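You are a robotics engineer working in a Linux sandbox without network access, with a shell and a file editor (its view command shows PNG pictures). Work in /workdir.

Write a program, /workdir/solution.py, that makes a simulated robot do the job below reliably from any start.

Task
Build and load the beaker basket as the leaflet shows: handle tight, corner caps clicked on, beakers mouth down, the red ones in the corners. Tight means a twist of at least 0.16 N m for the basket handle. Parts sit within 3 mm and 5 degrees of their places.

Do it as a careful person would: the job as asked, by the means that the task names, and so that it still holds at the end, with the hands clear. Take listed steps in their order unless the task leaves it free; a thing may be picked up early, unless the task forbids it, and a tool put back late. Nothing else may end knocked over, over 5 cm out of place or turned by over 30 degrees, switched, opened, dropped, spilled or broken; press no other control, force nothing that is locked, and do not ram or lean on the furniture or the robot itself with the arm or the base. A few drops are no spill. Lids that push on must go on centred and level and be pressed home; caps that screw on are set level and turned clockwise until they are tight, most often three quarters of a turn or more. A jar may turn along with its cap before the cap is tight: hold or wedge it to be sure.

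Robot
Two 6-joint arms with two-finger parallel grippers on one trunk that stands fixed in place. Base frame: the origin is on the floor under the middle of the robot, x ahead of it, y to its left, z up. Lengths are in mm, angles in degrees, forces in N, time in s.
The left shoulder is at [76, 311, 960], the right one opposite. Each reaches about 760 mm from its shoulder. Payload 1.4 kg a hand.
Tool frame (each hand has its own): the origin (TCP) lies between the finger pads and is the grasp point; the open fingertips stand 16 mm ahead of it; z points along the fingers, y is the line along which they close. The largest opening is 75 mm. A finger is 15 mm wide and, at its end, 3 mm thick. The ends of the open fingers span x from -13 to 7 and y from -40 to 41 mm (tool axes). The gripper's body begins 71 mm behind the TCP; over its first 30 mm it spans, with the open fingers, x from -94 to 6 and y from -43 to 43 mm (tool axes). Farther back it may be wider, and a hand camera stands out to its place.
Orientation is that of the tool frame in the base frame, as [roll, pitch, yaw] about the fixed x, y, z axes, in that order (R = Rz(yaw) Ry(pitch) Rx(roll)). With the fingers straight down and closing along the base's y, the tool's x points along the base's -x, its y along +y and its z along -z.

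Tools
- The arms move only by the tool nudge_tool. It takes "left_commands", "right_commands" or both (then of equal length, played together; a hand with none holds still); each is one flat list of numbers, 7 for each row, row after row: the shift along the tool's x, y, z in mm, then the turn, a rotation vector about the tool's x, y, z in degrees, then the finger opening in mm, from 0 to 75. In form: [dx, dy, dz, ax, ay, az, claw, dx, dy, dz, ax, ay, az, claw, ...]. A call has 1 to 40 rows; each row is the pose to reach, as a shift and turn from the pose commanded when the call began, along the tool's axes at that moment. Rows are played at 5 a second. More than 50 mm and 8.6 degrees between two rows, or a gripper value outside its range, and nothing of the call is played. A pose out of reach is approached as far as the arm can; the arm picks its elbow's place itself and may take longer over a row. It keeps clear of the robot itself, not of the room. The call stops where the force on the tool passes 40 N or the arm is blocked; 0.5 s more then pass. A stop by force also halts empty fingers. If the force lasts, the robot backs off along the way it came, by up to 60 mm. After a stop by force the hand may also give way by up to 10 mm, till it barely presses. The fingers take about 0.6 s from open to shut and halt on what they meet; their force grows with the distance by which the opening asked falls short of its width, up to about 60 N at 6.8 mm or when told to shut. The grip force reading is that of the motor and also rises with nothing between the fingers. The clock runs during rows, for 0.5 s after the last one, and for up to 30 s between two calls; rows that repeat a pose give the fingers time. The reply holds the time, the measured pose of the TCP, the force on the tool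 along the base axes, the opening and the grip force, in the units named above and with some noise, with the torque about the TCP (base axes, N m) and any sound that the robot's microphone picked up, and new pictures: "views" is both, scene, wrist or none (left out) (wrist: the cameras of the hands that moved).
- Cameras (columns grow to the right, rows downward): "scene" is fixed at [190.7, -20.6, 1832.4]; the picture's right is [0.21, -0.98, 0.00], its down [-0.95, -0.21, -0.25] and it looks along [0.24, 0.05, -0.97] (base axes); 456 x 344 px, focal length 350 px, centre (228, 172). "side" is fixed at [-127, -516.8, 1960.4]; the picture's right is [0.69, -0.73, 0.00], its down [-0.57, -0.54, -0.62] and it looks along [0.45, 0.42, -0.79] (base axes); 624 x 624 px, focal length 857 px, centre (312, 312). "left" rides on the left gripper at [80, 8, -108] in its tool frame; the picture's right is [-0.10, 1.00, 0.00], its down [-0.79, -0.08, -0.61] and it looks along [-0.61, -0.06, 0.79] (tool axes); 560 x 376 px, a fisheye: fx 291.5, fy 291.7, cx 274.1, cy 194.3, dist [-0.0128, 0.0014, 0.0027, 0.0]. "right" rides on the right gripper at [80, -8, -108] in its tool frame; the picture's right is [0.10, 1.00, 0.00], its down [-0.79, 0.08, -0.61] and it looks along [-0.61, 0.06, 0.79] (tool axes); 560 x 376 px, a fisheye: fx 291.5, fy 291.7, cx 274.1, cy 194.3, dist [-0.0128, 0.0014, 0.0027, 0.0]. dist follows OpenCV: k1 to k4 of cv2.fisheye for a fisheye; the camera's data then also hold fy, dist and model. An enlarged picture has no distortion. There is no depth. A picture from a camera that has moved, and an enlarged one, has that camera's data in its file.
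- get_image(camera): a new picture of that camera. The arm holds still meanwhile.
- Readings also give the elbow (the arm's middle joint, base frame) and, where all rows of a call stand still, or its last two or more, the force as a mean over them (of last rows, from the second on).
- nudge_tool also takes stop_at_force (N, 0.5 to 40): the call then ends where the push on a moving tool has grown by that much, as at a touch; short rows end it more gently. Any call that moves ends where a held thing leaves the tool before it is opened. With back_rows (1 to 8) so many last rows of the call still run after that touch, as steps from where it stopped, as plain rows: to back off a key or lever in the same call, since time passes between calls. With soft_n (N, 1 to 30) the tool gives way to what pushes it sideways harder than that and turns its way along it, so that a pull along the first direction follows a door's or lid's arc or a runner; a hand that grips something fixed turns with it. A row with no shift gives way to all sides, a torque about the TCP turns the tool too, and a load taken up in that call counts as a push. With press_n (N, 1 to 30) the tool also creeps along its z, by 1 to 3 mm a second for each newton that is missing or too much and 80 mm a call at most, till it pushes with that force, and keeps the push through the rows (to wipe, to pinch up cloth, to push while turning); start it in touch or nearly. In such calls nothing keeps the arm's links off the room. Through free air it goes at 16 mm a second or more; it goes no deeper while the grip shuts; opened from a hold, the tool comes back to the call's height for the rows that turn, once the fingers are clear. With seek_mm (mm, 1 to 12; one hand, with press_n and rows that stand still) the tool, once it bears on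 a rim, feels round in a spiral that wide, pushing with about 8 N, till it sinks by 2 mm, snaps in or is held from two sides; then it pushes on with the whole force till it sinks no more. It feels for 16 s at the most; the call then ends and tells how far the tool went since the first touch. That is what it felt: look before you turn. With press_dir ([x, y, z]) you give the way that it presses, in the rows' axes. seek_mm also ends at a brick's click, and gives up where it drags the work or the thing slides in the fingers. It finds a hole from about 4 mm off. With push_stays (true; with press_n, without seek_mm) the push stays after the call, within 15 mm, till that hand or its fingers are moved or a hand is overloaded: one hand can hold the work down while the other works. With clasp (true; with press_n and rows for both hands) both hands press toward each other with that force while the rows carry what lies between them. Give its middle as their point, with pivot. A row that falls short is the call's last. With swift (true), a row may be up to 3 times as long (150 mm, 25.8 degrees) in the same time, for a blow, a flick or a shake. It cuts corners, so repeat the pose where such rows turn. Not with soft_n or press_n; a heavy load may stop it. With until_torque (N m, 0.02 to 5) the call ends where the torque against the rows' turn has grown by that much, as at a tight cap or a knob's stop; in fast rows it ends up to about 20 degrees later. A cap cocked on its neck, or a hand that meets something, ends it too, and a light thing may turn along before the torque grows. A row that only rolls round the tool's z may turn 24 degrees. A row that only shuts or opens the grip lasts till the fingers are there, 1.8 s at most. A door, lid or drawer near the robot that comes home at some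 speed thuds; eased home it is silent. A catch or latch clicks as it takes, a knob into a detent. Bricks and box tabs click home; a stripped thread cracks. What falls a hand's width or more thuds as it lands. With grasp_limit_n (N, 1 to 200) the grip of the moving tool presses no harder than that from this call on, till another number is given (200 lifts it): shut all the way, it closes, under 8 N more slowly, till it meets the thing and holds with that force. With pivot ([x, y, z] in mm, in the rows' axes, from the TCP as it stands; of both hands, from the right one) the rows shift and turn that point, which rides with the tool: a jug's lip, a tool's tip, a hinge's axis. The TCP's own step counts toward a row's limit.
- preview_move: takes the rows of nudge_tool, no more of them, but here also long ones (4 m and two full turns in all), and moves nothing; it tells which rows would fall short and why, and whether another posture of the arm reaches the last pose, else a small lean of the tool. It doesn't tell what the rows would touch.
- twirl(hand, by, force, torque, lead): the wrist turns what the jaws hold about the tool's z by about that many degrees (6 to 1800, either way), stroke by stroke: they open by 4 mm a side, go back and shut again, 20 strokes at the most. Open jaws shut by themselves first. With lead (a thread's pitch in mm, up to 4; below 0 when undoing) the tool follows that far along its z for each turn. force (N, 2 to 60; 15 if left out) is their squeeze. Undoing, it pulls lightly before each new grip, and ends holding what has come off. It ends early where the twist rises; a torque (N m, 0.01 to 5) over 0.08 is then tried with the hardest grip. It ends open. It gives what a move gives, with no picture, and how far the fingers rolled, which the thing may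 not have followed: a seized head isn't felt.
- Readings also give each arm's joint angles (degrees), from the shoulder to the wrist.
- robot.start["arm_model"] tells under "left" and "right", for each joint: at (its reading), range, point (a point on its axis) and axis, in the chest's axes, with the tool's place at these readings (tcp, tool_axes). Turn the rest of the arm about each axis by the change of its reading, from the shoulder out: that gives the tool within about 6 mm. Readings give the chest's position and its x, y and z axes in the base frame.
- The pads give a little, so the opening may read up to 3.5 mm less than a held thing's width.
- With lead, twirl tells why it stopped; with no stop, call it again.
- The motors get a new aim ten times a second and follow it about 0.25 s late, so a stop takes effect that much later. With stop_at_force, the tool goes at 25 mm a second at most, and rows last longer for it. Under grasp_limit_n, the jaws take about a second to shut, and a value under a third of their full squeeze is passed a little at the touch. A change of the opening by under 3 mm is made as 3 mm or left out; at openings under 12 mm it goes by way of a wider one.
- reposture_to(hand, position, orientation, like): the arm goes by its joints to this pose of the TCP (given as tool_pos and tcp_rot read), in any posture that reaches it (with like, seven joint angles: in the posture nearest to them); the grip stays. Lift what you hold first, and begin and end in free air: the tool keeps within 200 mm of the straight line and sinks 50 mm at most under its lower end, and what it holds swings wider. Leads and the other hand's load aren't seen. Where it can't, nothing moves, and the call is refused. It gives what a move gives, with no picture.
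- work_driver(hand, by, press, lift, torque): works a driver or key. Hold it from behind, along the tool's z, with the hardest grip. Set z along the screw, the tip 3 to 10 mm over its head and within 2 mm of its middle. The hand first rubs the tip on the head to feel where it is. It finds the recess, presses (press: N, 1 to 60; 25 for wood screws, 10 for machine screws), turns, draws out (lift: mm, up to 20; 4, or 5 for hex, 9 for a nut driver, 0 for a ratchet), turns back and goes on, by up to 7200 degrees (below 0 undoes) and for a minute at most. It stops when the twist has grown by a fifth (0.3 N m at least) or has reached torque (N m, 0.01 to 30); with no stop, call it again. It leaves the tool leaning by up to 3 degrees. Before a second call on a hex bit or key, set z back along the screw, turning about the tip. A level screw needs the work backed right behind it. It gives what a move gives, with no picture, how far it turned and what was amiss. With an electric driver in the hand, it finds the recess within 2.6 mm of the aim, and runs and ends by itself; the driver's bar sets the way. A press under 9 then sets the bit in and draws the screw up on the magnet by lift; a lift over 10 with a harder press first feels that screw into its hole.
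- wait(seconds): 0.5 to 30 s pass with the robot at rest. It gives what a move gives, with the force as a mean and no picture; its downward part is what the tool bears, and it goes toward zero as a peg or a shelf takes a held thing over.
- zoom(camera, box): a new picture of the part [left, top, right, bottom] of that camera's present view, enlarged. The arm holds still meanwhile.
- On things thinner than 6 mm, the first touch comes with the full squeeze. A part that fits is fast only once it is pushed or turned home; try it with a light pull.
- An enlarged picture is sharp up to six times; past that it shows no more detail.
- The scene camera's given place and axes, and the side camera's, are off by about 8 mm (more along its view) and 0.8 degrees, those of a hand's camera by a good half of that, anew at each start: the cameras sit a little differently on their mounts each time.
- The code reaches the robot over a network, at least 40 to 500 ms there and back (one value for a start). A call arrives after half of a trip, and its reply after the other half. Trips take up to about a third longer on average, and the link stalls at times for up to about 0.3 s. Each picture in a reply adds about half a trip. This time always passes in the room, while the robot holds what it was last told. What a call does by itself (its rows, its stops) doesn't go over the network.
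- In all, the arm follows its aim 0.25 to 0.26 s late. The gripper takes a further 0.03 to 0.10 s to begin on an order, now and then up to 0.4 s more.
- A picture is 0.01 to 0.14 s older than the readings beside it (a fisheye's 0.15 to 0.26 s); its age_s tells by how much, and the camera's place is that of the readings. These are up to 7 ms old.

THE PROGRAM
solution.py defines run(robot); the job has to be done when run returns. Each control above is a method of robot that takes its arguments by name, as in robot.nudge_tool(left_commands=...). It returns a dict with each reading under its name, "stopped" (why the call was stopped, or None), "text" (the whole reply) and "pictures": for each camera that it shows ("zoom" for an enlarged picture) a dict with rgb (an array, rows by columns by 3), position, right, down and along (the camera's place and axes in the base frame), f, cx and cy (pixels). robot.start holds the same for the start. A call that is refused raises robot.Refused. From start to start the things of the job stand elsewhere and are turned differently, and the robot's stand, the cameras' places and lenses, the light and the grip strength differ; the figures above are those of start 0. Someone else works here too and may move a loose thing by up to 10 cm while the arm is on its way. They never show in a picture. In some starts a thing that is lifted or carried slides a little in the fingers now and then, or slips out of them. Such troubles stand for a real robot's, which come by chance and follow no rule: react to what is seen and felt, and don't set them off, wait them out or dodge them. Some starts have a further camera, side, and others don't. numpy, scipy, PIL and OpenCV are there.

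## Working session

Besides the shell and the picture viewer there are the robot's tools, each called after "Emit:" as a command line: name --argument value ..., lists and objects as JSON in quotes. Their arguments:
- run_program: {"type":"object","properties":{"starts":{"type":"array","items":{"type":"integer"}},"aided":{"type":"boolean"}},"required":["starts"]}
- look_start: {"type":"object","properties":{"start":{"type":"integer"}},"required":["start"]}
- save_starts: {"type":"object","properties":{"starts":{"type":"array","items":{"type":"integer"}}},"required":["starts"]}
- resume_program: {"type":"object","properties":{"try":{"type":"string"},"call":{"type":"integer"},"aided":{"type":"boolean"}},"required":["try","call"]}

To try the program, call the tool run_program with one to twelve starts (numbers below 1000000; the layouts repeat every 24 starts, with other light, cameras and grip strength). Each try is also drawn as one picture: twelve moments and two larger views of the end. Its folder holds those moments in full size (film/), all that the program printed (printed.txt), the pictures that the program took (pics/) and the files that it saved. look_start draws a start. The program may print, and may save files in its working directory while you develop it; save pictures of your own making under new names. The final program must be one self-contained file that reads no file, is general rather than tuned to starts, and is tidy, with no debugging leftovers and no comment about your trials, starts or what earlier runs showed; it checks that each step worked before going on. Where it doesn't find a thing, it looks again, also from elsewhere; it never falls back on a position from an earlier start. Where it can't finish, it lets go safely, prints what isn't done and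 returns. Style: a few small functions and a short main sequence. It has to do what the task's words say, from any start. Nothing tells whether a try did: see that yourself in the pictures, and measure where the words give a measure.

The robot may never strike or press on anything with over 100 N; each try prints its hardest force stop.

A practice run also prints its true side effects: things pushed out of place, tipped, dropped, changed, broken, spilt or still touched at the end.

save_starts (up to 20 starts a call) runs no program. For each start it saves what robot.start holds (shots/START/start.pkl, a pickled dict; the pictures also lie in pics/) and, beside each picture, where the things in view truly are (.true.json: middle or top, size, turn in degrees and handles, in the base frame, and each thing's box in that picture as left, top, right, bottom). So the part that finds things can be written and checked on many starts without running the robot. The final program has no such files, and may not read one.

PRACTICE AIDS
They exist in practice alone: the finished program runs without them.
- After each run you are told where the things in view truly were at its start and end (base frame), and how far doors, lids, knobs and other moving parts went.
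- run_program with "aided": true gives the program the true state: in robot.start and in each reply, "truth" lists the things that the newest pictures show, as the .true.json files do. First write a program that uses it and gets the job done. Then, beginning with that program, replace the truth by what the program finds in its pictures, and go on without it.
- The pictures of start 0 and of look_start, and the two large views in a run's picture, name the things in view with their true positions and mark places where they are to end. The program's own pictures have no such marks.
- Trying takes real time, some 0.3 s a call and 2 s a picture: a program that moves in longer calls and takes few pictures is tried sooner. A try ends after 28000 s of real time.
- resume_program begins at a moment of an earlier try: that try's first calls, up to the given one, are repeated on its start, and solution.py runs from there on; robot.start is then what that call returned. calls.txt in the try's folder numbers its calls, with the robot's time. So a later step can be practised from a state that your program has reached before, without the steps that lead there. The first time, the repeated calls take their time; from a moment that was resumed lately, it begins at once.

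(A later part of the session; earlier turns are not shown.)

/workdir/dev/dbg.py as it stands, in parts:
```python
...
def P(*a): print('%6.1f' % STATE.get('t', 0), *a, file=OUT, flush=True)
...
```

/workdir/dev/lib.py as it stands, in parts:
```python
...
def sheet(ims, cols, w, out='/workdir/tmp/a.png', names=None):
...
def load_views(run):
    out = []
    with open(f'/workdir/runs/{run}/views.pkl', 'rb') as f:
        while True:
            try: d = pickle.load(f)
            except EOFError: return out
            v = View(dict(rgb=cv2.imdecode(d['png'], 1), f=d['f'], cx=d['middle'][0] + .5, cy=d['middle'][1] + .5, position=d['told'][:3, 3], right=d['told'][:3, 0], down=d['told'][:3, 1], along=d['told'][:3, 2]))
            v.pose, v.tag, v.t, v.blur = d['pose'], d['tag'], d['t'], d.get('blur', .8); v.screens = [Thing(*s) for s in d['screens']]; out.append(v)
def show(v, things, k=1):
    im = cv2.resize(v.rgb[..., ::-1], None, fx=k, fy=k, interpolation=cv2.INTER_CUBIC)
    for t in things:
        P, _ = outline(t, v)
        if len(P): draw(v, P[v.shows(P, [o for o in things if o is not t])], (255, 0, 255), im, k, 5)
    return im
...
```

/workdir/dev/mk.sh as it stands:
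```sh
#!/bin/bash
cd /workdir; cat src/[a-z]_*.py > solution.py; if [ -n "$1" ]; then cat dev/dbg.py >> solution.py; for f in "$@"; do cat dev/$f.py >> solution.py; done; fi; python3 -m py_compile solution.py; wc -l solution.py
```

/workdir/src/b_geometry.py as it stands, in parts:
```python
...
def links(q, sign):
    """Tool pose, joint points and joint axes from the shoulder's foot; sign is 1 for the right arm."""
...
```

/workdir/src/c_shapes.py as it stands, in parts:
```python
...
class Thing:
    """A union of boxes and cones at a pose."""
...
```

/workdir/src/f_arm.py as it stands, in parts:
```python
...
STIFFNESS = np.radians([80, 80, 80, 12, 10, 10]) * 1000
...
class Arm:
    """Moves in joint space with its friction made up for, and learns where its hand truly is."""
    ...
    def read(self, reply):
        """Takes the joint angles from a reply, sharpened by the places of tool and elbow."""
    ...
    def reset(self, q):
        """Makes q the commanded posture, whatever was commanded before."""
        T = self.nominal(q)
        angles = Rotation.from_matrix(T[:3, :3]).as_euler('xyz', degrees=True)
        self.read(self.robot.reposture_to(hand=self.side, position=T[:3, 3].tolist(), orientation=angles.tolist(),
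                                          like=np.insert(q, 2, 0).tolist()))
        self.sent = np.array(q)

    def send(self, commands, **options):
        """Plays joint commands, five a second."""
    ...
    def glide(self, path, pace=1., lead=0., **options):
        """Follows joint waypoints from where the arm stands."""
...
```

View /workdir/runs/013_start3/film.png

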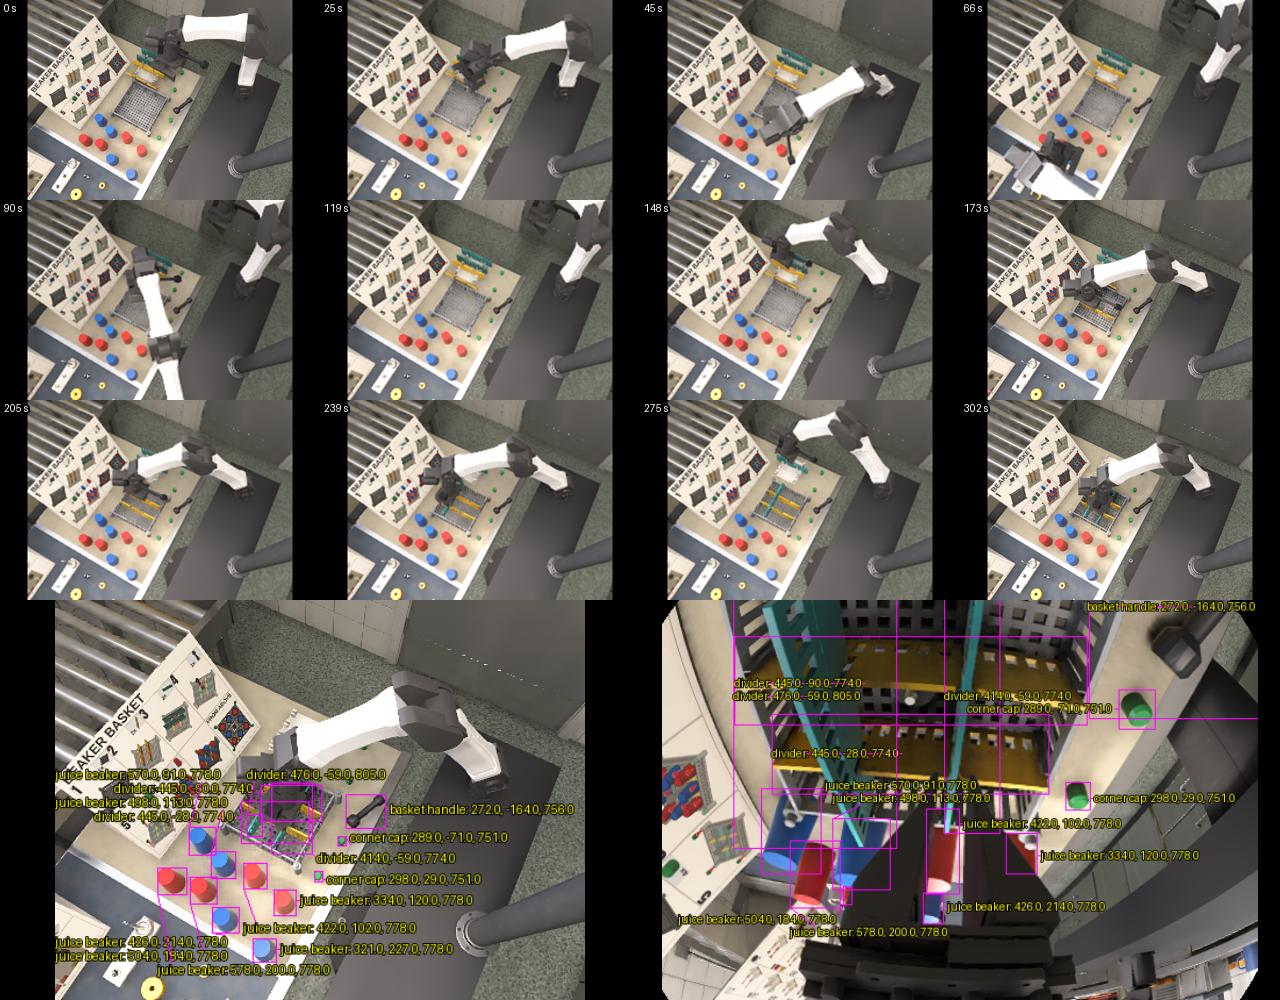

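```bash
cd /workdir && sed -n '/CHECKPOINT/,$p' runs/013_start0/out.txt | grep -v "learn\|KEY" | cut -c1-150 | awk 'NR<75'; cat > tmp/v.py <<'E'
exec(open('/workdir/dev/lib.py').read())
# usage: v.py run cols w id id ...   (draws the last refit that used each view)
run, cols, w = sys.argv[1], int(sys.argv[2]), int(sys.argv[3]); ids = list(map(int, sys.argv[4:]))
V = load_views(run); L = pickle.load(open(f'/workdir/runs/{run}/log.pkl', 'rb')); ims = []
for i in ids:
    R = [e for e in L if e['what'] == 'refit' and i in e['ids']]
    things = [Thing(R[-1]['kind'], R[-1]['T'])] if R else []
    ims.append(show(V[i], things, max(1, round(w / max(V[i].size)))))
sheet(ims, cols, w, names=ids)
E
python3 tmp/v.py 013_start3 3 480 36 37 38 39 40 41
```

```text
 150.1 CHECKPOINT 60
 150.1 PLAN yellow [ 0. 31.  4.] right from [  67.4  -176.34   31.31] tilt 30 cost 3.5 at [ 0.  0. 42.] rooms [ 7.52 23.28] open 17.0
 172.4   refit yellow [14, 15, 16] 0.71 212 at [  66.86 -177.     30.31] moved [-0.54 -0.62 -1.02  2.32 -0.21 -0.1 ]
 174.7   line [  66.68 -177.91   71.29] err [-0.52 -0.4   0.98 -0.13 -0.09 -0.1 ] 
 174.7   align 1 calls [ -2.93   0.8  -22.71] -> [ 0.52  0.4  -0.98  0.13  0.09  0.1 ]
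 176.5   line [  66.36 -177.11   45.73] err [-0.6   0.4  -0.57  0.24  0.06  0.07] 
 176.5   align 0 calls [ 0.6  -0.39  0.57] -> [ 0.6  -0.39  0.57 -0.24 -0.06 -0.07]
 178.4   grip (0, 40) 3.1 37.3
 180.6   line [  65.47 -177.53   61.58] err [-1.9  -0.75 -4.7  -0.17  0.6  -0.1 ] 
 183.8   refit yellow [17, 18, 19] 0.79 118 at [  0.68  38.3  100.67] moved [ 1.28  0.05 -0.82  0.56  0.3   0.12]
 183.8   refit yellow [17, 18, 19] 0.83 110 at [ 1.51 38.51 99.81] moved [ 2.1   0.27 -1.68  0.48  0.21  0.19]
 186.5   line [-1.6  30.69 44.54] err [-1.65 -0.32 -8.45 -0.06  0.39 -0.05] 
 188.1   line [ 0.4 29.3 51.7] err [ 0.4  -1.7  -1.29 -0.33  0.09  0.08] 
 191.3   line [ 2.21 32.44 57.03] err [ 2.19  1.43  4.05  0.19 -0.36  0.1 ] 
 192.9   line [ 0.57 31.24 52.95] err [ 0.57  0.24 -0.05 -0.08 -0.1   0.04] 
 192.9   align 5 calls [ -0.76  -7.94 -21.67] -> [-0.57 -0.24  0.05  0.08  0.1  -0.04]
 192.9   refit yellow [20, 21, 22] 0.88 110 at [ 2.17 30.03 78.73] moved [ 0.67  0.2  -0.27  0.15  0.33 -0.02]
 192.9   refit yellow [20, 21, 22] 0.89 110 at [ 2.54 30.12 78.37] moved [ 1.04  0.3  -0.63  0.12  0.29  0.01]
 198.3   line [-1.53 29.5  47.39] err [-1.57 -1.54 -5.59 -0.45  0.35 -0.13] 
 199.9   line [-3.77 31.15 49.39] err [-3.82  0.13 -3.56 -0.17  0.8   0.14] 
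 201.4   line [-1.89 28.82 49.72] err [-1.91 -2.2  -3.25 -0.38  0.4   0.15] 
 203.0   line [-0.78 31.03 55.42] err [-0.78  0.03  2.42 -0.01  0.09  0.03] 
 206.2   line [-0.36 31.65 52.72] err [-0.36  0.65 -0.28  0.27  0.16  0.04] 
 207.8   align 9 calls [-2.06  0.88  0.27] -> [ 0.38 -0.56  0.37 -0.25 -0.17 -0.03]
 207.8   refit yellow [23, 24, 25] 0.86 119 at [-0.59 31.76 78.35] moved [-0.04  0.09 -0.15 -0.04  0.15  0.03]
 207.8   refit yellow [23, 24, 25] 0.86 119 at [-0.57 31.77 78.24] moved [-0.02  0.11 -0.25 -0.04  0.13  0.03]
 218.1   line [-0.39 29.83 53.01] err [-0.39 -1.17  0.02 -0.21  0.18 -0.08] 
 221.2   line [-1.18 28.84 49.35] err [-1.21 -2.18 -3.63 -0.38  0.33 -0.09] 
 222.8   line [-1.33 30.5  53.55] err [-1.33 -0.5   0.56 -0.19  0.25  0.05] 
 222.8   align 9 calls [ 0.7  -0.83  0.65] -> [ 1.33  0.5  -0.55  0.19 -0.25 -0.05]
 222.8   refit yellow [26, 27, 28] 0.89 110 at [-0.89 30.09 78.82] moved [ 0.03  0.09 -0.16  0.03  0.1   0.03]
 222.8   refit yellow [26, 27, 28] 0.88 112 at [-0.84 30.09 78.68] moved [ 0.08  0.09 -0.3   0.06  0.06  0.05]
 225.5   line [-0.59 30.24 35.49] err [-0.6  -0.76 -2.51 -0.09  0.16 -0.01] 
 227.7   line [ 0.26 31.26  5.42] err [ 0.26  0.26  1.42  0.12 -0.12 -0.05] 
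 230.8   push [-0. -0. -8.] [ 0.26 31.26  5.42] -> [ 0.99 31.19  3.9 ] F [ 0.   0.1 12.3] 
 232.0   grip (14,) 14.3 0.1
 233.9   line [-2.51 29.79 91.41] err [-0.77 -0.88 -0.36  0.05 -0.09  0.05] 
 233.9   refit yellow [29, 30, 31] 0.89 115 at [ 1.06 33.47 29.42] moved [ 0.06  2.52 -0.28  4.45  0.06 -0.13]
 233.9 TRUE [([560.0, -112.0, 772.0], 0.0, 0), ([495.0, 71.0, 774.0], 0.0, 0), ([560.0, -184.0, 772.0], 0.0, 0), ([560.0, -220.0, 772.0], 0.0, 0)]
 233.9 CHECKPOINT 114
 233.9 PLAN yellow [  0. -31.   4.] right from [  64.59 -153.18   32.46] tilt 20 cost 2.3 at [ 0.  0. 42.] rooms [12.9  23.77] open 24.0
 237.5   refit yellow [32, 33, 34] 0.83 210 at [  64.74 -151.86   32.88] moved [0.15 1.31 0.42 0.4  0.09 0.15]
 239.8   line [  67.29 -152.41   73.98] err [ 2.57 -0.32  1.12 -0.07 -0.39 -0.15] 
 243.0   align 3 calls [  4.46   2.99 -14.41] -> [-0.72 -0.78 -1.38 -0.69 -0.16 -0.01]
 244.7   line [  65.45 -153.48   50.62] err [ 0.69 -1.39  1.76  0.01 -0.46 -0.28] 
 246.3   align 1 calls [-0.71  1.39 -1.75] -> [ 0.44  0.65 -1.94 -0.34  0.11 -0.25]
 247.9   grip (0, 40) 3.1 37.5
 250.3   line [  63.52 -153.34   63.86] err [-1.19 -0.89 -4.99 -0.21  0.66 -0.1 ] 
 252.9   refit yellow [35, 36, 37] 0.50 122 at [  1.1  -29.07  98.69] moved [ 0.18 -0.17 -0.77  0.62  0.58  0.01]
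 252.9   refit yellow [35, 36, 37] 0.56 119 at [ -2.93 -28.79  96.43] moved [-3.81  0.12 -3.08  0.43 -0.61 -0.06]
 255.2   line [  6.74 -25.64  62.51] err [ 6.47  5.17  9.79  1.1  -1.57 -0.01] 
 257.0   line [  2.54 -28.96  61.89] err [ 2.43  1.96  8.94  0.47 -0.71 -0.03] 
 258.9   line [  0.4  -31.03  54.36] err [ 0.4  -0.03  1.36 -0.   -0.02 -0.08] 
 258.9   align 3 calls [  2.57  -2.52 -17.43] -> [-0.4   0.03 -1.36  0.    0.02  0.08]
 258.9   refit yellow [38, 39, 40] 0.51 138 at [  0.91 -30.43  78.03] moved [-0.06 -0.06 -1.    0.29  1.51  0.04]
 258.9   refit yellow [38, 39, 40] 0.59 131 at [  5.79 -30.29  76.64] moved [ 4.78  0.09 -2.5   0.22  1.34  0.08]
 261.4   line [ -0.31 -32.89  47.08] err [-0.37 -1.93 -5.9  -0.41  0.52 -0.2 ] 
 263.0   line [ -1.   -30.79  47.01] err [-1.05  0.17 -5.99 -0.3   0.46  0.12] 
 264.6   line [ -1.25 -30.73  47.13] err [-1.28  0.23 -5.87 -0.32  0.3   0.07] 
 266.3   line [ -1.78 -31.16  48.83] err [-1.82 -0.18 -4.15 -0.23  0.55  0.02] 
 267.9   line [ -0.9  -32.54  46.7 ] err [-0.94 -1.59 -6.28 -0.51  0.26 -0.09] 
 269.5   line [ -1.16 -32.08  48.2 ] err [-1.19 -1.11 -4.78 -0.27  0.29 -0.06] 
 271.1   line [  0.26 -31.3   53.75] err [ 0.26 -0.3   0.75  0.14 -0.15 -0.11] 
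 271.1   align 7 calls [-5.15 -0.83  2.35] -> [-0.26  0.3  -0.75 -0.14  0.15  0.11]
 271.1   refit yellow [41, 42, 43] 0.61 122 at [ -0.22 -31.09  77.9 ] moved [-0.1  -0.05 -1.38 -0.06  1.91 -0.02]
 271.1   refit yellow [41, 42, 43] 0.65 124 at [  0.43 -30.67  75.08] moved [ 0.5   0.35 -4.21 -0.2   1.38  0.06]
 274.1   line [  0.15 -31.52  33.24] err [ 0.12 -0.51 -4.76  0.14  0.35 -0.28] 
 276.1   line [ -0.35 -30.64   6.72] err [-0.36  0.36  2.72  0.02 -0.13  0.32] 
 279.0   push [-0. -0. -8.] [ -0.35 -30.64   6.72] -> [ -0.18 -30.36   1.9 ] F [0.3 0.7 9.1] 
 280.2   grip (14,) 13.9 0.0
 282.2   line [ -3.62 -31.38  95.63] err [-0.56 -0.7  -2.07 -0.14  0.15 -0.07] 
 282.2   refit yellow [44, 45, 46] 0.80 106 at [ -0.18 -29.91  28.46] moved [ 0.07  0.49  0.58  3.2  -0.07 -0.28]
 282.2 TRUE [([494.0, 8.0, 774.0], 0.0, 0), ([495.0, 71.0, 774.0], 0.0, 0), ([560.0, -184.0, 772.0], 0.0, 0), ([560.0, -220.0, 772.0], 0.0, 0)]
 282.2 CHECKPOINT 155
```

View /workdir/tmp/a.png

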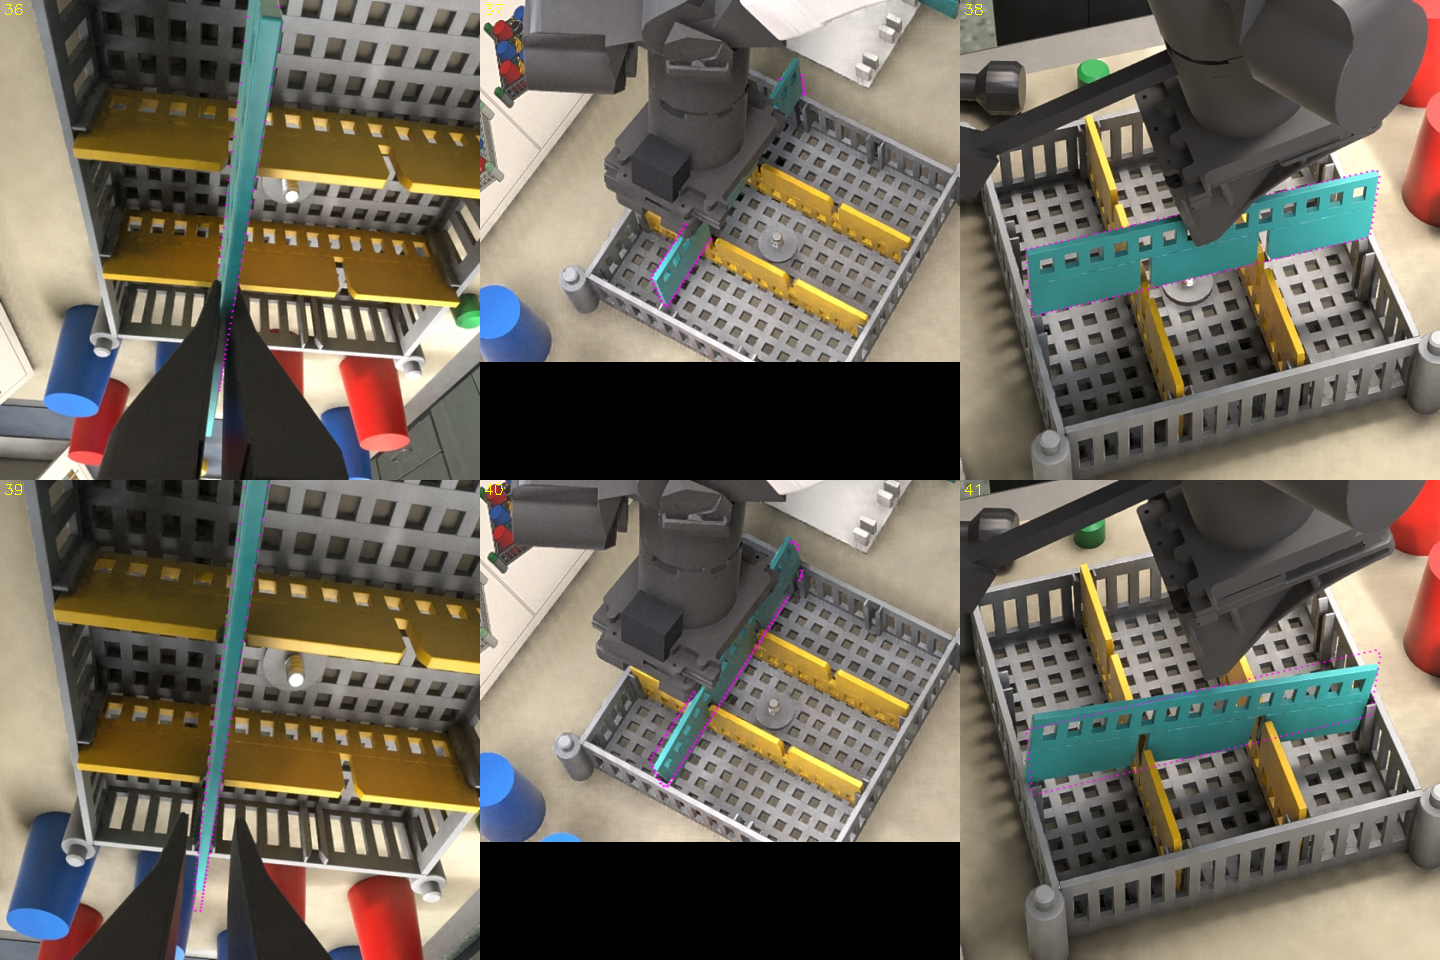

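```bash
cd /workdir && cat > tmp/j.py <<'E'
exec(open('/workdir/dev/lib.py').read())
L = pickle.load(open(f'/workdir/runs/{sys.argv[1]}/log.pkl', 'rb'))
t0, t1 = float(sys.argv[2]), float(sys.argv[3])
for e in L:
    if e['what'] == 'send' and t0 < e['t'] < t1:
        g = e['c'][-1]; print('%5.1f' % e['t'], len(e['c']), 'step', np.round(g - e['q0'], 1), 'err', e['q'] - g, 'lead', np.round(e['c'][-2] - g, 1))
E
python3 tmp/j.py 013_start0 170 273
```

```text
172.4 22 step [ 59.5  39.  -23.1 -42.4   8.4  55.2] err [-0.1   0.14 -0.39  0.16  0.1   0.03] lead [ 0.5  1.2 -1.  -1.2  0.8  0.9]
174.7 6 step [ 0.2  1.1  3.6 -4.7 -0.  -0.1] err [ 0.04 -0.25  0.18 -0.02  0.2   0.06] lead [ 0.5  1.2  1.  -1.2  0.   0. ]
176.5 6 step [-0.   2.4  1.8 -4.1 -0.2 -0. ] err [-0.04 -0.07  0.25 -0.21 -0.24  0.03] lead [ 0.   1.2  1.  -1.2 -0.9  0. ]
178.4 2 step [ 0.   0.1 -0.2  0.2  0.2 -0. ] err [-0.02 -0.07  0.24 -0.22 -0.23  0.03] lead [0. 0. 0. 0. 0. 0.]
180.6 8 step [-0.1 -4.8 -6.4 11.2 -0.  -0.1] err [-0.07  0.53  0.07  0.07  0.    0.09] lead [-0.6 -1.4 -1.   0.8  0.   0. ]
183.8 13 step [ 24.4  17.8 -35.5  22.5  10.8  22.4] err [ 0.29  0.12 -1.42  0.37 -0.32 -0.24] lead [ 0.   1.2  0.  -1.2  0.   0. ]
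186.5 7 step [-0.1 -0.2  5.2 -3.6  1.1  0.5] err [-0.01  0.2   1.37 -1.21 -0.19  0.15] lead [-0.6  1.1  1.  -1.2  0.8  0.9]
188.1 5 step [-0.  -0.2 -1.4  1.2  0.2 -0.2] err [-0.13  0.18 -0.06  0.07  0.09 -0.22] lead [ 0.  -1.4 -1.   0.8  0.8 -0.9]
189.6 5 step [ 0.   0.   0.  -0.1 -0.3  0.2] err [-0.03  0.01  0.28 -0.46 -0.22  0.15] lead [ 0.   0.   0.  -1.2 -0.9  0.9]
191.3 5 step [ 0.1 -0.2 -0.2  0.5  0.5 -0.2] err [ 0.01  0.24 -1.24  0.52  0.02 -0.14] lead [ 0.5 -1.4 -1.   0.8  0.8 -0.9]
192.9 5 step [ 0.  -0.2  1.3 -0.6 -0.1  0.2] err [ 0.04  0.2  -0.4   0.14  0.11 -0.07] lead [ 0.  -1.4  1.  -1.2  0.   0.9]
195.0 5 step [ 0.   0.   0.   0.2 -0.5  0.2] err [ 0.05  0.02 -0.04  0.51 -0.21  0.23] lead [ 0.   0.   0.   0.8 -0.9  0.9]
196.6 5 step [ 0.   0.   0.  -0.5  0.3 -0.2] err [ 0.06 -0.02  0.69 -0.54 -0.07 -0.15] lead [ 0.   0.   0.  -1.2  0.8 -0.9]
198.3 5 step [ 0.3 -0.4  0.2 -0.   0.9  0.2] err [ 0.04  0.39  0.4  -0.17  0.11  0.12] lead [ 0.5 -1.4  1.   0.   0.8  0.9]
199.9 5 step [-0.  -0.4 -0.4  0.2 -0.1 -0.1] err [ 0.11  0.37 -0.1   0.47 -0.4   0.14] lead [ 0.  -1.4 -1.   0.8 -0.9 -0.9]
201.4 5 step [-0.1 -0.4  0.1 -0.5  0.4 -0.1] err [-0.08 -0.09  0.79 -0.19 -0.1  -0.16] lead [-0.6 -1.4  1.  -1.2  0.8 -0.9]
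203.0 5 step [ 0.   0.1 -0.8  0.2  0.1  0.2] err [ 0.06 -0.09 -0.38  0.54 -0.05  0.01] lead [ 0.   1.1 -1.   0.8  0.8  0.9]
204.6 5 step [ 0.   0.   0.  -0.1  0.2  0. ] err [ 0.01  0.01 -0.06  0.04 -0.03  0.  ] lead [ 0.   0.   0.  -1.2  0.8  0. ]
206.2 5 step [-0.   0.1  0.5 -0.5 -0.1 -0. ] err [-0.07 -0.08  0.16 -0.16 -0.28  0.04] lead [ 0.   0.   1.  -1.2 -0.9  0. ]
207.8 5 step [0.  0.  0.  0.  0.2 0. ] err [-0.    0.    0.01  0.   -0.21 -0.  ] lead [0.  0.  0.  0.  0.8 0. ]
209.9 5 step [0.  0.  0.  0.  0.3 0. ] err [-0.03  0.01  0.01 -0.   -0.26 -0.01] lead [0.  0.  0.  0.  0.8 0. ]
211.4 5 step [0.  0.  0.  0.  0.4 0. ] err [ 0.05  0.    0.   -0.    0.    0.01] lead [0.  0.  0.  0.  0.8 0. ]
213.0 5 step [ 0.   0.   0.   0.  -0.2  0. ] err [ 0.   -0.02 -0.01  0.13 -0.5  -0.  ] lead [ 0.   0.   0.   0.  -0.9  0. ]
214.6 5 step [ 0.   0.   0.  -0.1  0.6  0. ] err [-0.03  0.03 -0.08 -0.21 -0.04  0.  ] lead [ 0.   0.   0.  -1.2  0.8  0. ]
216.2 5 step [0.  0.  0.  0.3 0.  0. ] err [-0.01 -0.03  0.9  -0.33 -0.01 -0.01] lead [0.  0.  0.  0.8 0.  0. ]
218.1 5 step [ 0.  -0.1 -0.6  0.2 -0.  -0. ] err [-0.05  0.14 -0.28  0.42  0.03  0.02] lead [ 0.  -1.4 -1.   0.8  0.   0. ]
219.7 5 step [ 0.   0.   0.  -0.2 -0.2  0. ] err [-0.   -0.03  0.81 -0.36 -0.44 -0.  ] lead [ 0.   0.   0.  -1.2 -0.9  0. ]
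221.2 5 step [ 0.  -0.1 -0.5  0.2  0.6 -0. ] err [-0.05  0.11  0.5  -0.11 -0.01  0.02] lead [ 0.  -1.4 -1.   0.8  0.8  0. ]
222.8 5 step [ 0.1 -0.1 -0.5  0.1 -0.  -0. ] err [ 0.07  0.09 -0.34  0.56 -0.04  0.01] lead [ 0.  -1.4 -1.   0.8  0.   0. ]
225.5 7 step [ 0.1 -0.   3.6 -4.   0.2  0. ] err [-0.01  0.04  0.42 -0.28 -0.06  0.  ] lead [ 0.5  0.   1.  -1.2  0.8  0. ]
227.7 8 step [ 0.1  1.5  4.3 -6.   0.1  0. ] err [ 0.02 -0.25  0.15 -0.09  0.02  0.05] lead [ 0.   1.1  1.  -1.2  0.   0. ]
229.7 7 step [ 0.   4.3  2.8  1.3 -1.7  0. ] err [-0.27 -4.09 -2.29 -1.87  1.06 -0.12] lead [0. 0. 0. 0. 0. 0.]Traceback (most recent call last):
  File "/workdir/tmp/j.py", line 6, in <module>
    g = e['c'][-1]; print('%5.1f' % e['t'], len(e['c']), 'step', np.round(g - e['q0'], 1), 'err', e['q'] - g, 'lead', np.round(e['c'][-2] - g, 1))
                                                                                                                               ~~~~~~^^^^
IndexError: index -2 is out of bounds for axis 0 with size 1
```

```bash
cd /workdir && cat > tmp/j2.py <<'E'
exec(open('/workdir/dev/lib.py').read())
rows = []
for run in sys.argv[1:]:
    L = pickle.load(open(f'/workdir/runs/{run}/log.pkl', 'rb'))
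    for e in L:
        if e['what'] == 'send' and len(e['c']) > 4 and np.allclose(e['c'][-2], e['c'][-3]) and not np.allclose(e['c'][-1], e['c'][-2]):
            g = e['c'][-1]; s = 1 if e['side'] == 'right' else -1
            rows.append(np.r_[g[2], e['q'] - g, links(e['q'], s)[0][:3, 3] - links(g, s)[0][:3, 3], np.abs(g - e['q0']).max()])
R = np.array(rows)
for lo, hi in ((0, 30), (30, 35), (35, 40), (40, 50), (50, 60), (60, 75), (75, 90), (90, 180)):
    m = (R[:, 0] >= lo) & (R[:, 0] < hi)
    if m.any(): print(lo, hi, m.sum(), 'rms', np.sqrt((R[m, 1:10] ** 2).mean(0)), 'med', np.median(np.abs(R[m, 1:10]), 0))
E
python3 tmp/j2.py 013_start0 013_start3 012_start0 012_start3 011_start12 011_start17 011_start4 011_start7; python3 - <<'E'
import pickle,numpy as np
np.set_printoptions(precision=1,suppress=True)
L=pickle.load(open('/workdir/runs/013_start0/log.pkl','rb'))
for e in L:
    if e['what']=='send' and any(abs(e['t']-t)<.1 for t in (176.5,192.9,216.2,246.3,263.0,271.1)): print(e['t'], e['q'], e['fr'].ravel())
E
grep -n "PLAN\|align\|TRUE" runs/013_start0/out.txt | tail -14 | cut -c1-170
```

```text
0 30 4 rms [0.07 0.36 0.68 0.41 0.2  0.22 0.96 0.75 1.87] med [0.06 0.34 0.28 0.14 0.13 0.22 0.69 0.71 1.14]
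30 35 31 rms [0.06 0.56 0.89 0.47 0.15 0.16 1.64 1.14 4.71] med [0.04 0.28 0.49 0.38 0.07 0.09 0.77 0.81 2.58]
35 40 12 rms [0.1  0.48 0.87 0.54 0.2  0.15 0.85 1.65 2.79] med [0.03 0.29 0.63 0.53 0.19 0.14 0.42 0.74 1.03]
40 50 57 rms [0.06 0.39 0.64 0.44 0.21 0.14 1.37 1.02 3.69] med [0.04 0.2  0.4  0.28 0.1  0.05 0.8  0.6  1.98]
50 60 24 rms [0.06 0.25 0.42 0.43 0.15 0.15 1.79 0.89 2.16] med [0.03 0.11 0.16 0.21 0.12 0.1  0.93 0.62 1.28]
60 75 48 rms [0.09 0.51 0.45 0.65 0.21 0.16 1.47 0.75 4.72] med [0.06 0.18 0.18 0.25 0.1  0.11 0.86 0.54 1.28]
75 90 52 rms [0.09 0.27 0.29 0.37 0.23 0.18 1.28 1.17 1.32] med [0.07 0.19 0.18 0.26 0.12 0.07 0.9  0.7  1.22]
90 180 82 rms [0.12 0.32 0.26 0.34 0.22 0.16 1.21 0.86 1.68] med [0.08 0.25 0.2  0.25 0.18 0.11 0.96 0.57 1.51]
176.5 [19.8 47.8 80.8 22.5 98.5 15.4] [0.5 1.2 1.  0.8 0.8 0.9 0.6 1.4 1.  1.2 0.9 0.9]
192.9 [ 44.3  61.5  42.4  53.1 110.2  38.1] [0.5 1.1 1.  0.8 0.8 0.9 0.6 1.4 1.  1.2 0.9 0.9]
216.2 [ 44.5  61.   44.2  52.3 110.7  38.3] [0.5 1.1 1.  0.8 0.8 0.9 0.6 1.4 1.  1.2 0.9 0.9]
246.3 [21.3 57.2 59.4 43.8 96.  17.7] [0.5 1.1 0.8 0.8 0.8 0.9 0.6 1.4 1.  1.2 0.8 1. ]
263.0 [ 37.3  57.4  48.2  57.7 102.   33. ] [0.5 1.1 0.8 0.8 0.8 0.9 0.6 1.4 1.  1.2 0.8 1. ]
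271.1 [ 37.1  56.1  49.1  57.3 102.1  33.1] [0.5 1.1 0.8 0.8 0.8 0.9 0.6 1.4 1.  1.2 0.8 1. ]
84: 258.9   align 3 calls [  2.57  -2.52 -17.43] -> [-0.4   0.03 -1.36  0.    0.02  0.08]
95: 271.1   align 7 calls [-5.15 -0.83  2.35] -> [-0.26  0.3  -0.75 -0.14  0.15  0.11]
106: 282.2 TRUE [([494.0, 8.0, 774.0], 0.0, 0), ([495.0, 71.0, 774.0], 0.0, 0), ([560.0, -184.0, 772.0], 0.0, 0), ([560.0, -220.0, 772.0], 0.0, 0)]
108: 282.2 PLAN teal [31.  0.  4.] right from [  65.16 -261.15   32.36] tilt 35 cost 4.3 at [ 0.  0. 42.] rooms [12.68 12.07] open 24.0
112: 290.0   align 2 calls [  0.91  -0.14 -22.48] -> [-0.95 -0.18 -1.85 -0.12  0.46  0.19]
114: 291.8   align 0 calls [-0.65  0.7  -1.78] -> [-0.65  0.7  -1.78  0.18  0.4  -0.27]
129: 317.0   align 9 calls [-1.48  2.05 -3.75] -> [ 4.88  2.92  9.16  0.52 -1.03 -0.1 ]
138: 332.6   align 9 calls [ 4.83  3.27 10.16] -> [-0.88  0.1  -1.2   0.    0.18  0.05]
149: 344.0 TRUE [([494.0, 9.0, 774.0], 0.0, 0), ([495.0, 71.0, 774.0], 0.0, 0), ([560.0, -184.0, 772.0], 0.0, 0), ([525.0, 40.0, 774.0], 90.0, 0)]
151: 344.0 PLAN teal [-31.   0.   4.] right from [  62.85 -225.94   29.86] tilt 20 cost 2.7 at [ 0.  0. 42.] rooms [12.38 16.29] open 24.0
155: 357.2   align 4 calls [  0.82   2.22 -15.16] -> [-0.18 -0.08  0.67 -0.29  0.11  0.06]
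157: 358.9   align 0 calls [-1.3   0.62 -2.11] -> [-1.3   0.62 -2.11  0.17  0.72  0.13]
165: 376.1   align 4 calls [-3.52 -1.57 -7.56] -> [-0.51  0.47  2.4   0.27  0.11  0.07]
176: 386.9 TRUE [([494.0, 9.0, 774.0], 0.0, 0), ([494.0, 71.0, 774.0], 0.0, 0), ([463.0, 39.0, 774.0], 90.0, 0), ([525.0, 40.0, 774.0], 90.0, 0)]
```

```bash
cd /workdir && cat > tmp/j3.py <<'E'
exec(open('/workdir/dev/lib.py').read())
L = pickle.load(open(f'/workdir/runs/{sys.argv[1]}/log.pkl', 'rb'))
t0, t1 = float(sys.argv[2]), float(sys.argv[3])
for e in L:
    if e['what'] == 'send' and t0 < e['t'] < t1:
        g = e['c'][-1]; s = 1 if e['side'] == 'right' else -1
        T, pts, ax = links(e['q'], s); J = np.c_[np.cross(ax, T[:3, 3] - pts), ax * 1000]
        d = -(J @ e['F']) / STIFFNESS
        print('%5.1f' % e['t'], len(e['c']), 'cmd-q', g - e['q'], 'from F', d, 'F', e['F'][:3])
E
python3 tmp/j3.py 013_start0 183 233
```

```text
183.8 13 cmd-q [-0.29 -0.12  1.42 -0.37  0.32  0.24] from F [ 0.07  0.52  0.5   2.16 -0.31  0.04] F [1.5 1.  1.1]
186.5 7 cmd-q [ 0.01 -0.2  -1.37  1.21  0.19 -0.15] from F [ 0.18 -0.05  0.18  1.72 -0.21 -0.4 ] F [ 1.5  0.8 -0.5]
188.1 5 cmd-q [ 0.13 -0.18  0.06 -0.07 -0.09  0.22] from F [-0.17  0.06  0.39  3.06  0.29 -0.42] F [ 1.9  2.2 -0.4]
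189.6 5 cmd-q [ 0.03 -0.01 -0.28  0.46  0.22 -0.15] from F [-0.19 -0.5  -0.23  0.12  0.54 -0.07] F [ 0.   0.6 -1.4]
191.3 5 cmd-q [-0.01 -0.24  1.24 -0.52 -0.02  0.14] from F [-0.01 -0.47 -0.7  -4.   -0.06  0.75] F [-2.7 -2.4 -0.6]
192.9 5 cmd-q [-0.04 -0.2   0.4  -0.14 -0.11  0.07] from F [ 0.16 -0.24 -0.46 -2.95 -0.25  0.43] F [-1.7 -2.  -0.1]
195.0 5 cmd-q [-0.05 -0.02  0.04 -0.51  0.21 -0.23] from F [ 0.18 -0.18 -0.12 -0.32 -0.46 -0.09] F [ 0.2 -0.3 -0.4]
196.6 5 cmd-q [-0.06  0.02 -0.69  0.54  0.07  0.15] from F [-0.1   0.35  0.63  3.91  0.3  -0.53] F [2.5 2.5 0.2]
198.3 5 cmd-q [-0.04 -0.39 -0.4   0.17 -0.11 -0.12] from F [-0.27 -0.31 -0.23 -0.68  0.74 -0.11] F [-0.8  0.2 -0.7]
199.9 5 cmd-q [-0.11 -0.37  0.1  -0.47  0.4  -0.14] from F [-0.39  1.31  1.29  5.29  1.19 -0.69] F [2.9 3.8 2.7]
201.4 5 cmd-q [ 0.08  0.09 -0.79  0.19  0.1   0.16] from F [ 0.16 -0.17 -0.06  0.18 -0.42  0.13] F [ 0.5 -0.1 -0.5]
203.0 5 cmd-q [-0.06  0.09  0.38 -0.54  0.05 -0.01] from F [ 0.11  0.12  0.35  2.43 -0.28 -0.25] F [ 1.9  1.3 -0.1]
204.6 5 cmd-q [-0.01 -0.01  0.06 -0.04  0.03 -0.  ] from F [ 0.1  -0.23 -0.2  -0.7  -0.15  0.12] F [-0.2 -0.5 -0.5]
206.2 5 cmd-q [ 0.07  0.08 -0.16  0.16  0.28 -0.04] from F [ 0.3   0.35  0.38  1.8  -0.66 -0.1 ] F [1.6 0.4 0.6]
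207.8 5 cmd-q [ 0.   -0.   -0.01 -0.    0.21  0.  ] from F [ 0.16 -0.14  0.03  0.78 -0.38  0.12] F [ 1.   0.3 -0.5]
209.9 5 cmd-q [ 0.03 -0.01 -0.01  0.    0.26  0.01] from F [-0.2   0.48  0.56  2.73  0.29 -0.18] F [1.4 1.8 0.8]
211.4 5 cmd-q [-0.05 -0.   -0.    0.   -0.   -0.01] from F [ 0.07 -0.62 -0.69 -3.22 -0.06  0.43] F [-1.9 -1.9 -1.1]
213.0 5 cmd-q [-0.    0.02  0.01 -0.13  0.5   0.  ] from F [-0.04 -0.36 -0.35 -1.47  0.28  0.24] F [-0.9 -0.7 -0.7]
214.6 5 cmd-q [ 0.03 -0.03  0.08  0.21  0.04 -0.  ] from F [-0.13  0.13  0.34  2.38  0.24 -0.46] F [ 1.4  1.7 -0.1]
216.2 5 cmd-q [ 0.01  0.03 -0.9   0.33  0.01  0.01] from F [ 0.1  -0.14 -0.19 -0.98 -0.1   0.16] F [-0.5 -0.8 -0.2]
218.1 5 cmd-q [ 0.05 -0.14  0.28 -0.42 -0.03 -0.02] from F [-0.22 -0.05  0.08  0.74  0.5  -0.38] F [ 0.3  1.1 -0.2]
219.7 5 cmd-q [ 0.    0.03 -0.81  0.36  0.44  0.  ] from F [-0.06  0.83  0.89  3.91  0.42 -0.41] F [2.6 2.4 1.6]
221.2 5 cmd-q [ 0.05 -0.11 -0.5   0.11  0.01 -0.02] from F [-0.05 -0.13  0.13  1.64  0.24 -0.25] F [ 1.1  1.1 -0.7]
222.8 5 cmd-q [-0.07 -0.09  0.34 -0.56  0.04 -0.01] from F [-0.02  0.1   0.26  1.7   0.15 -0.21] F [1.3 1.2 0. ]
225.5 7 cmd-q [ 0.01 -0.04 -0.42  0.28  0.06 -0.  ] from F [-0.04 -0.58 -0.54 -2.02  0.46  0.06] F [-1.4 -1.1 -1.2]
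227.7 8 cmd-q [-0.02  0.25 -0.15  0.09 -0.02 -0.05] from F [-0.19  0.7   0.56  1.53  0.64 -0.19] F [0.8 1.3 1.6]
229.7 7 cmd-q [ 0.27  4.09  2.29  1.87 -1.06  0.12] from F [-0.01  4.76  2.7   3.46 -1.72 -0.17] F [ 0.   0.1 12.3]
230.8 1 cmd-q [ 0.06  0.2   0.13 -0.01 -0.25  0.01] from F [-0.41  1.22  0.98  3.11  0.57 -0.65] F [0.8 2.1 2.5]
232.0 2 cmd-q [ 0.06  0.2   0.13 -0.02 -0.25 -0.09] from F [-0.03  0.13  0.2   0.99 -0.09 -0.23] F [0.6 0.7 0.1]
```

```bash
cd /workdir && cat > dev/x3.py <<'E'
def main(robot):
    A = Arm(robot, 'right'); rng = np.random.default_rng(1)
    def probe(tag):
        r = robot.nudge_tool(right_commands=[0, 0, 0, 0, 0, 0, 75] * 8); A.read(r)
        F = np.r_[r['right_mean force'], r['right_ft_torque']]; T, pts, ax = links(A.q, 1); J = np.c_[np.cross(ax, T[:3, 3] - pts), ax * 1000]
        d = -(J @ F) / STIFFNESS; P(tag, 'cmd-q', (A.sent - A.q)[:4], 'fromF', d[:4], 'diff', (d - A.sent + A.q)[:4], 'Fm', F[:3], F[4])
    for q in ([0, 30, 44, 60, 90, 0], [0, 15, 85, 50, 90, 0]):
        q = np.array(q, float); A.reset(q); probe('reset'); probe('again')
        for i in range(5):
            A.send([A.q + rng.uniform(-1, 1, 6) * (0, .6, .4, .4, 0, 0)]); probe('small')
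        for i in range(8):
            A.glide(A.q + rng.uniform(-1, 1, 6) * (0, 1, 1, 1, 0, 0), .5); probe('glide')
        for i in range(4):
            A.reset(A.q); probe('reset')
    print(STATE['text'])
E
dev/mk.sh x3
```

```text
1330 solution.py
```

Emit:
run_program --starts '[0]' --aided true

```text
start 0: the program ran to its end; ended at 126 s after 75 calls; force stops 0; side effects: none; picture: runs/014_start0/film.png
truly, at the start (base frame, mm): divider middle [560.0, -112.0, 772.0], turned 0.0 degrees; divider middle [565.0, -136.0, 772.0], turned 0.0 degrees; divider middle [560.0, -184.0, 772.0], turned 0.0 degrees; divider middle [560.0, -220.0, 772.0], turned 0.0 degrees; juice beaker middle [352.0, 212.0, 778.0], turned 92.0 degrees; juice beaker middle [381.0, 286.0, 778.0], turned 64.0 degrees; juice beaker middle [442.0, 205.0, 778.0], turned 89.0 degrees; juice beaker middle [475.0, 317.0, 778.0], turned 94.0 degrees; juice beaker middle [554.0, 222.0, 778.0], turned 85.0 degrees; juice beaker middle [551.0, 296.0, 778.0], turned 74.0 degrees; juice beaker middle [630.0, 217.0, 778.0], turned 91.0 degrees; juice beaker middle [660.0, 318.0, 778.0], turned 67.0 degrees; basket handle middle [421.0, -138.0, 757.0], turned -106.0 degrees; corner cap middle [344.0, -27.0, 751.0], turned -106.0 degrees; corner cap middle [325.0, -73.0, 751.0], turned 58.0 degrees; corner cap middle [355.0, 28.0, 751.0], turned 86.0 degrees
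truly, at the end (base frame, mm): divider middle [560.0, -112.0, 772.0], turned 0.0 degrees; divider middle [565.0, -136.0, 772.0], turned 0.0 degrees; divider middle [560.0, -184.0, 772.0], turned 0.0 degrees; divider middle [560.0, -220.0, 772.0], turned 0.0 degrees; juice beaker middle [352.0, 212.0, 778.0], turned 92.0 degrees; juice beaker middle [381.0, 286.0, 778.0], turned 64.0 degrees; juice beaker middle [442.0, 205.0, 778.0], turned 89.0 degrees; juice beaker middle [475.0, 317.0, 778.0], turned 94.0 degrees; juice beaker middle [554.0, 222.0, 778.0], turned 85.0 degrees; juice beaker middle [551.0, 296.0, 778.0], turned 74.0 degrees; juice beaker middle [630.0, 217.0, 778.0], turned 91.0 degrees; juice beaker middle [660.0, 318.0, 778.0], turned 67.0 degrees; basket handle middle [421.0, -138.0, 757.0], turned -106.0 degrees; corner cap middle [344.0, -27.0, 751.0], turned -106.0 degrees; corner cap middle [325.0, -73.0, 751.0], turned 58.0 degrees; corner cap middle [355.0, 28.0, 751.0], turned 86.0 degrees
clock: 125.6
left_tool_pos: [258.9, 469.4, 961.9]
left_tcp_rot: [179.8, -0.2, -179.7]
left_ft_force: [0.3, -1.0, 0.2]
left_mean force: [-0.13, 0.05, -0.1]
left_ft_torque: [-0.05, 0.01, -0.02]
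left_gripper_width: 75.0
left_grip_force: 0.0
left_joint angles: [-34.8, 5.5, 0.0, 103.0, 71.6, 90.3, -34.4]
left_elbow: [97.1, 326.0, 1223.0]
right_tool_pos: [491.9, -295.5, 997.8]
right_tcp_rot: [-180.0, 30.5, -178.7]
right_ft_force: [0.2, -0.3, 0.0]
right_mean force: [0.24, 0.1, -0.02]
right_ft_torque: [0.02, 0.0, -0.01]
right_gripper_width: 75.0
right_grip_force: 0.0
right_joint angles: [0.5, 16.7, 0.0, 83.8, 49.0, 89.6, -0.7]
right_elbow: [155.9, -299.0, 1212.9]
right joints allow a turn about the tool's z of: [120.0, -120.0]
chest position: [-0.1, -0.1, 960.1]
chest axes: [[1.0, 0.0, 0.0], [0.0, 1.0, 0.0], [0.0, 0.0, 1.0]]
```

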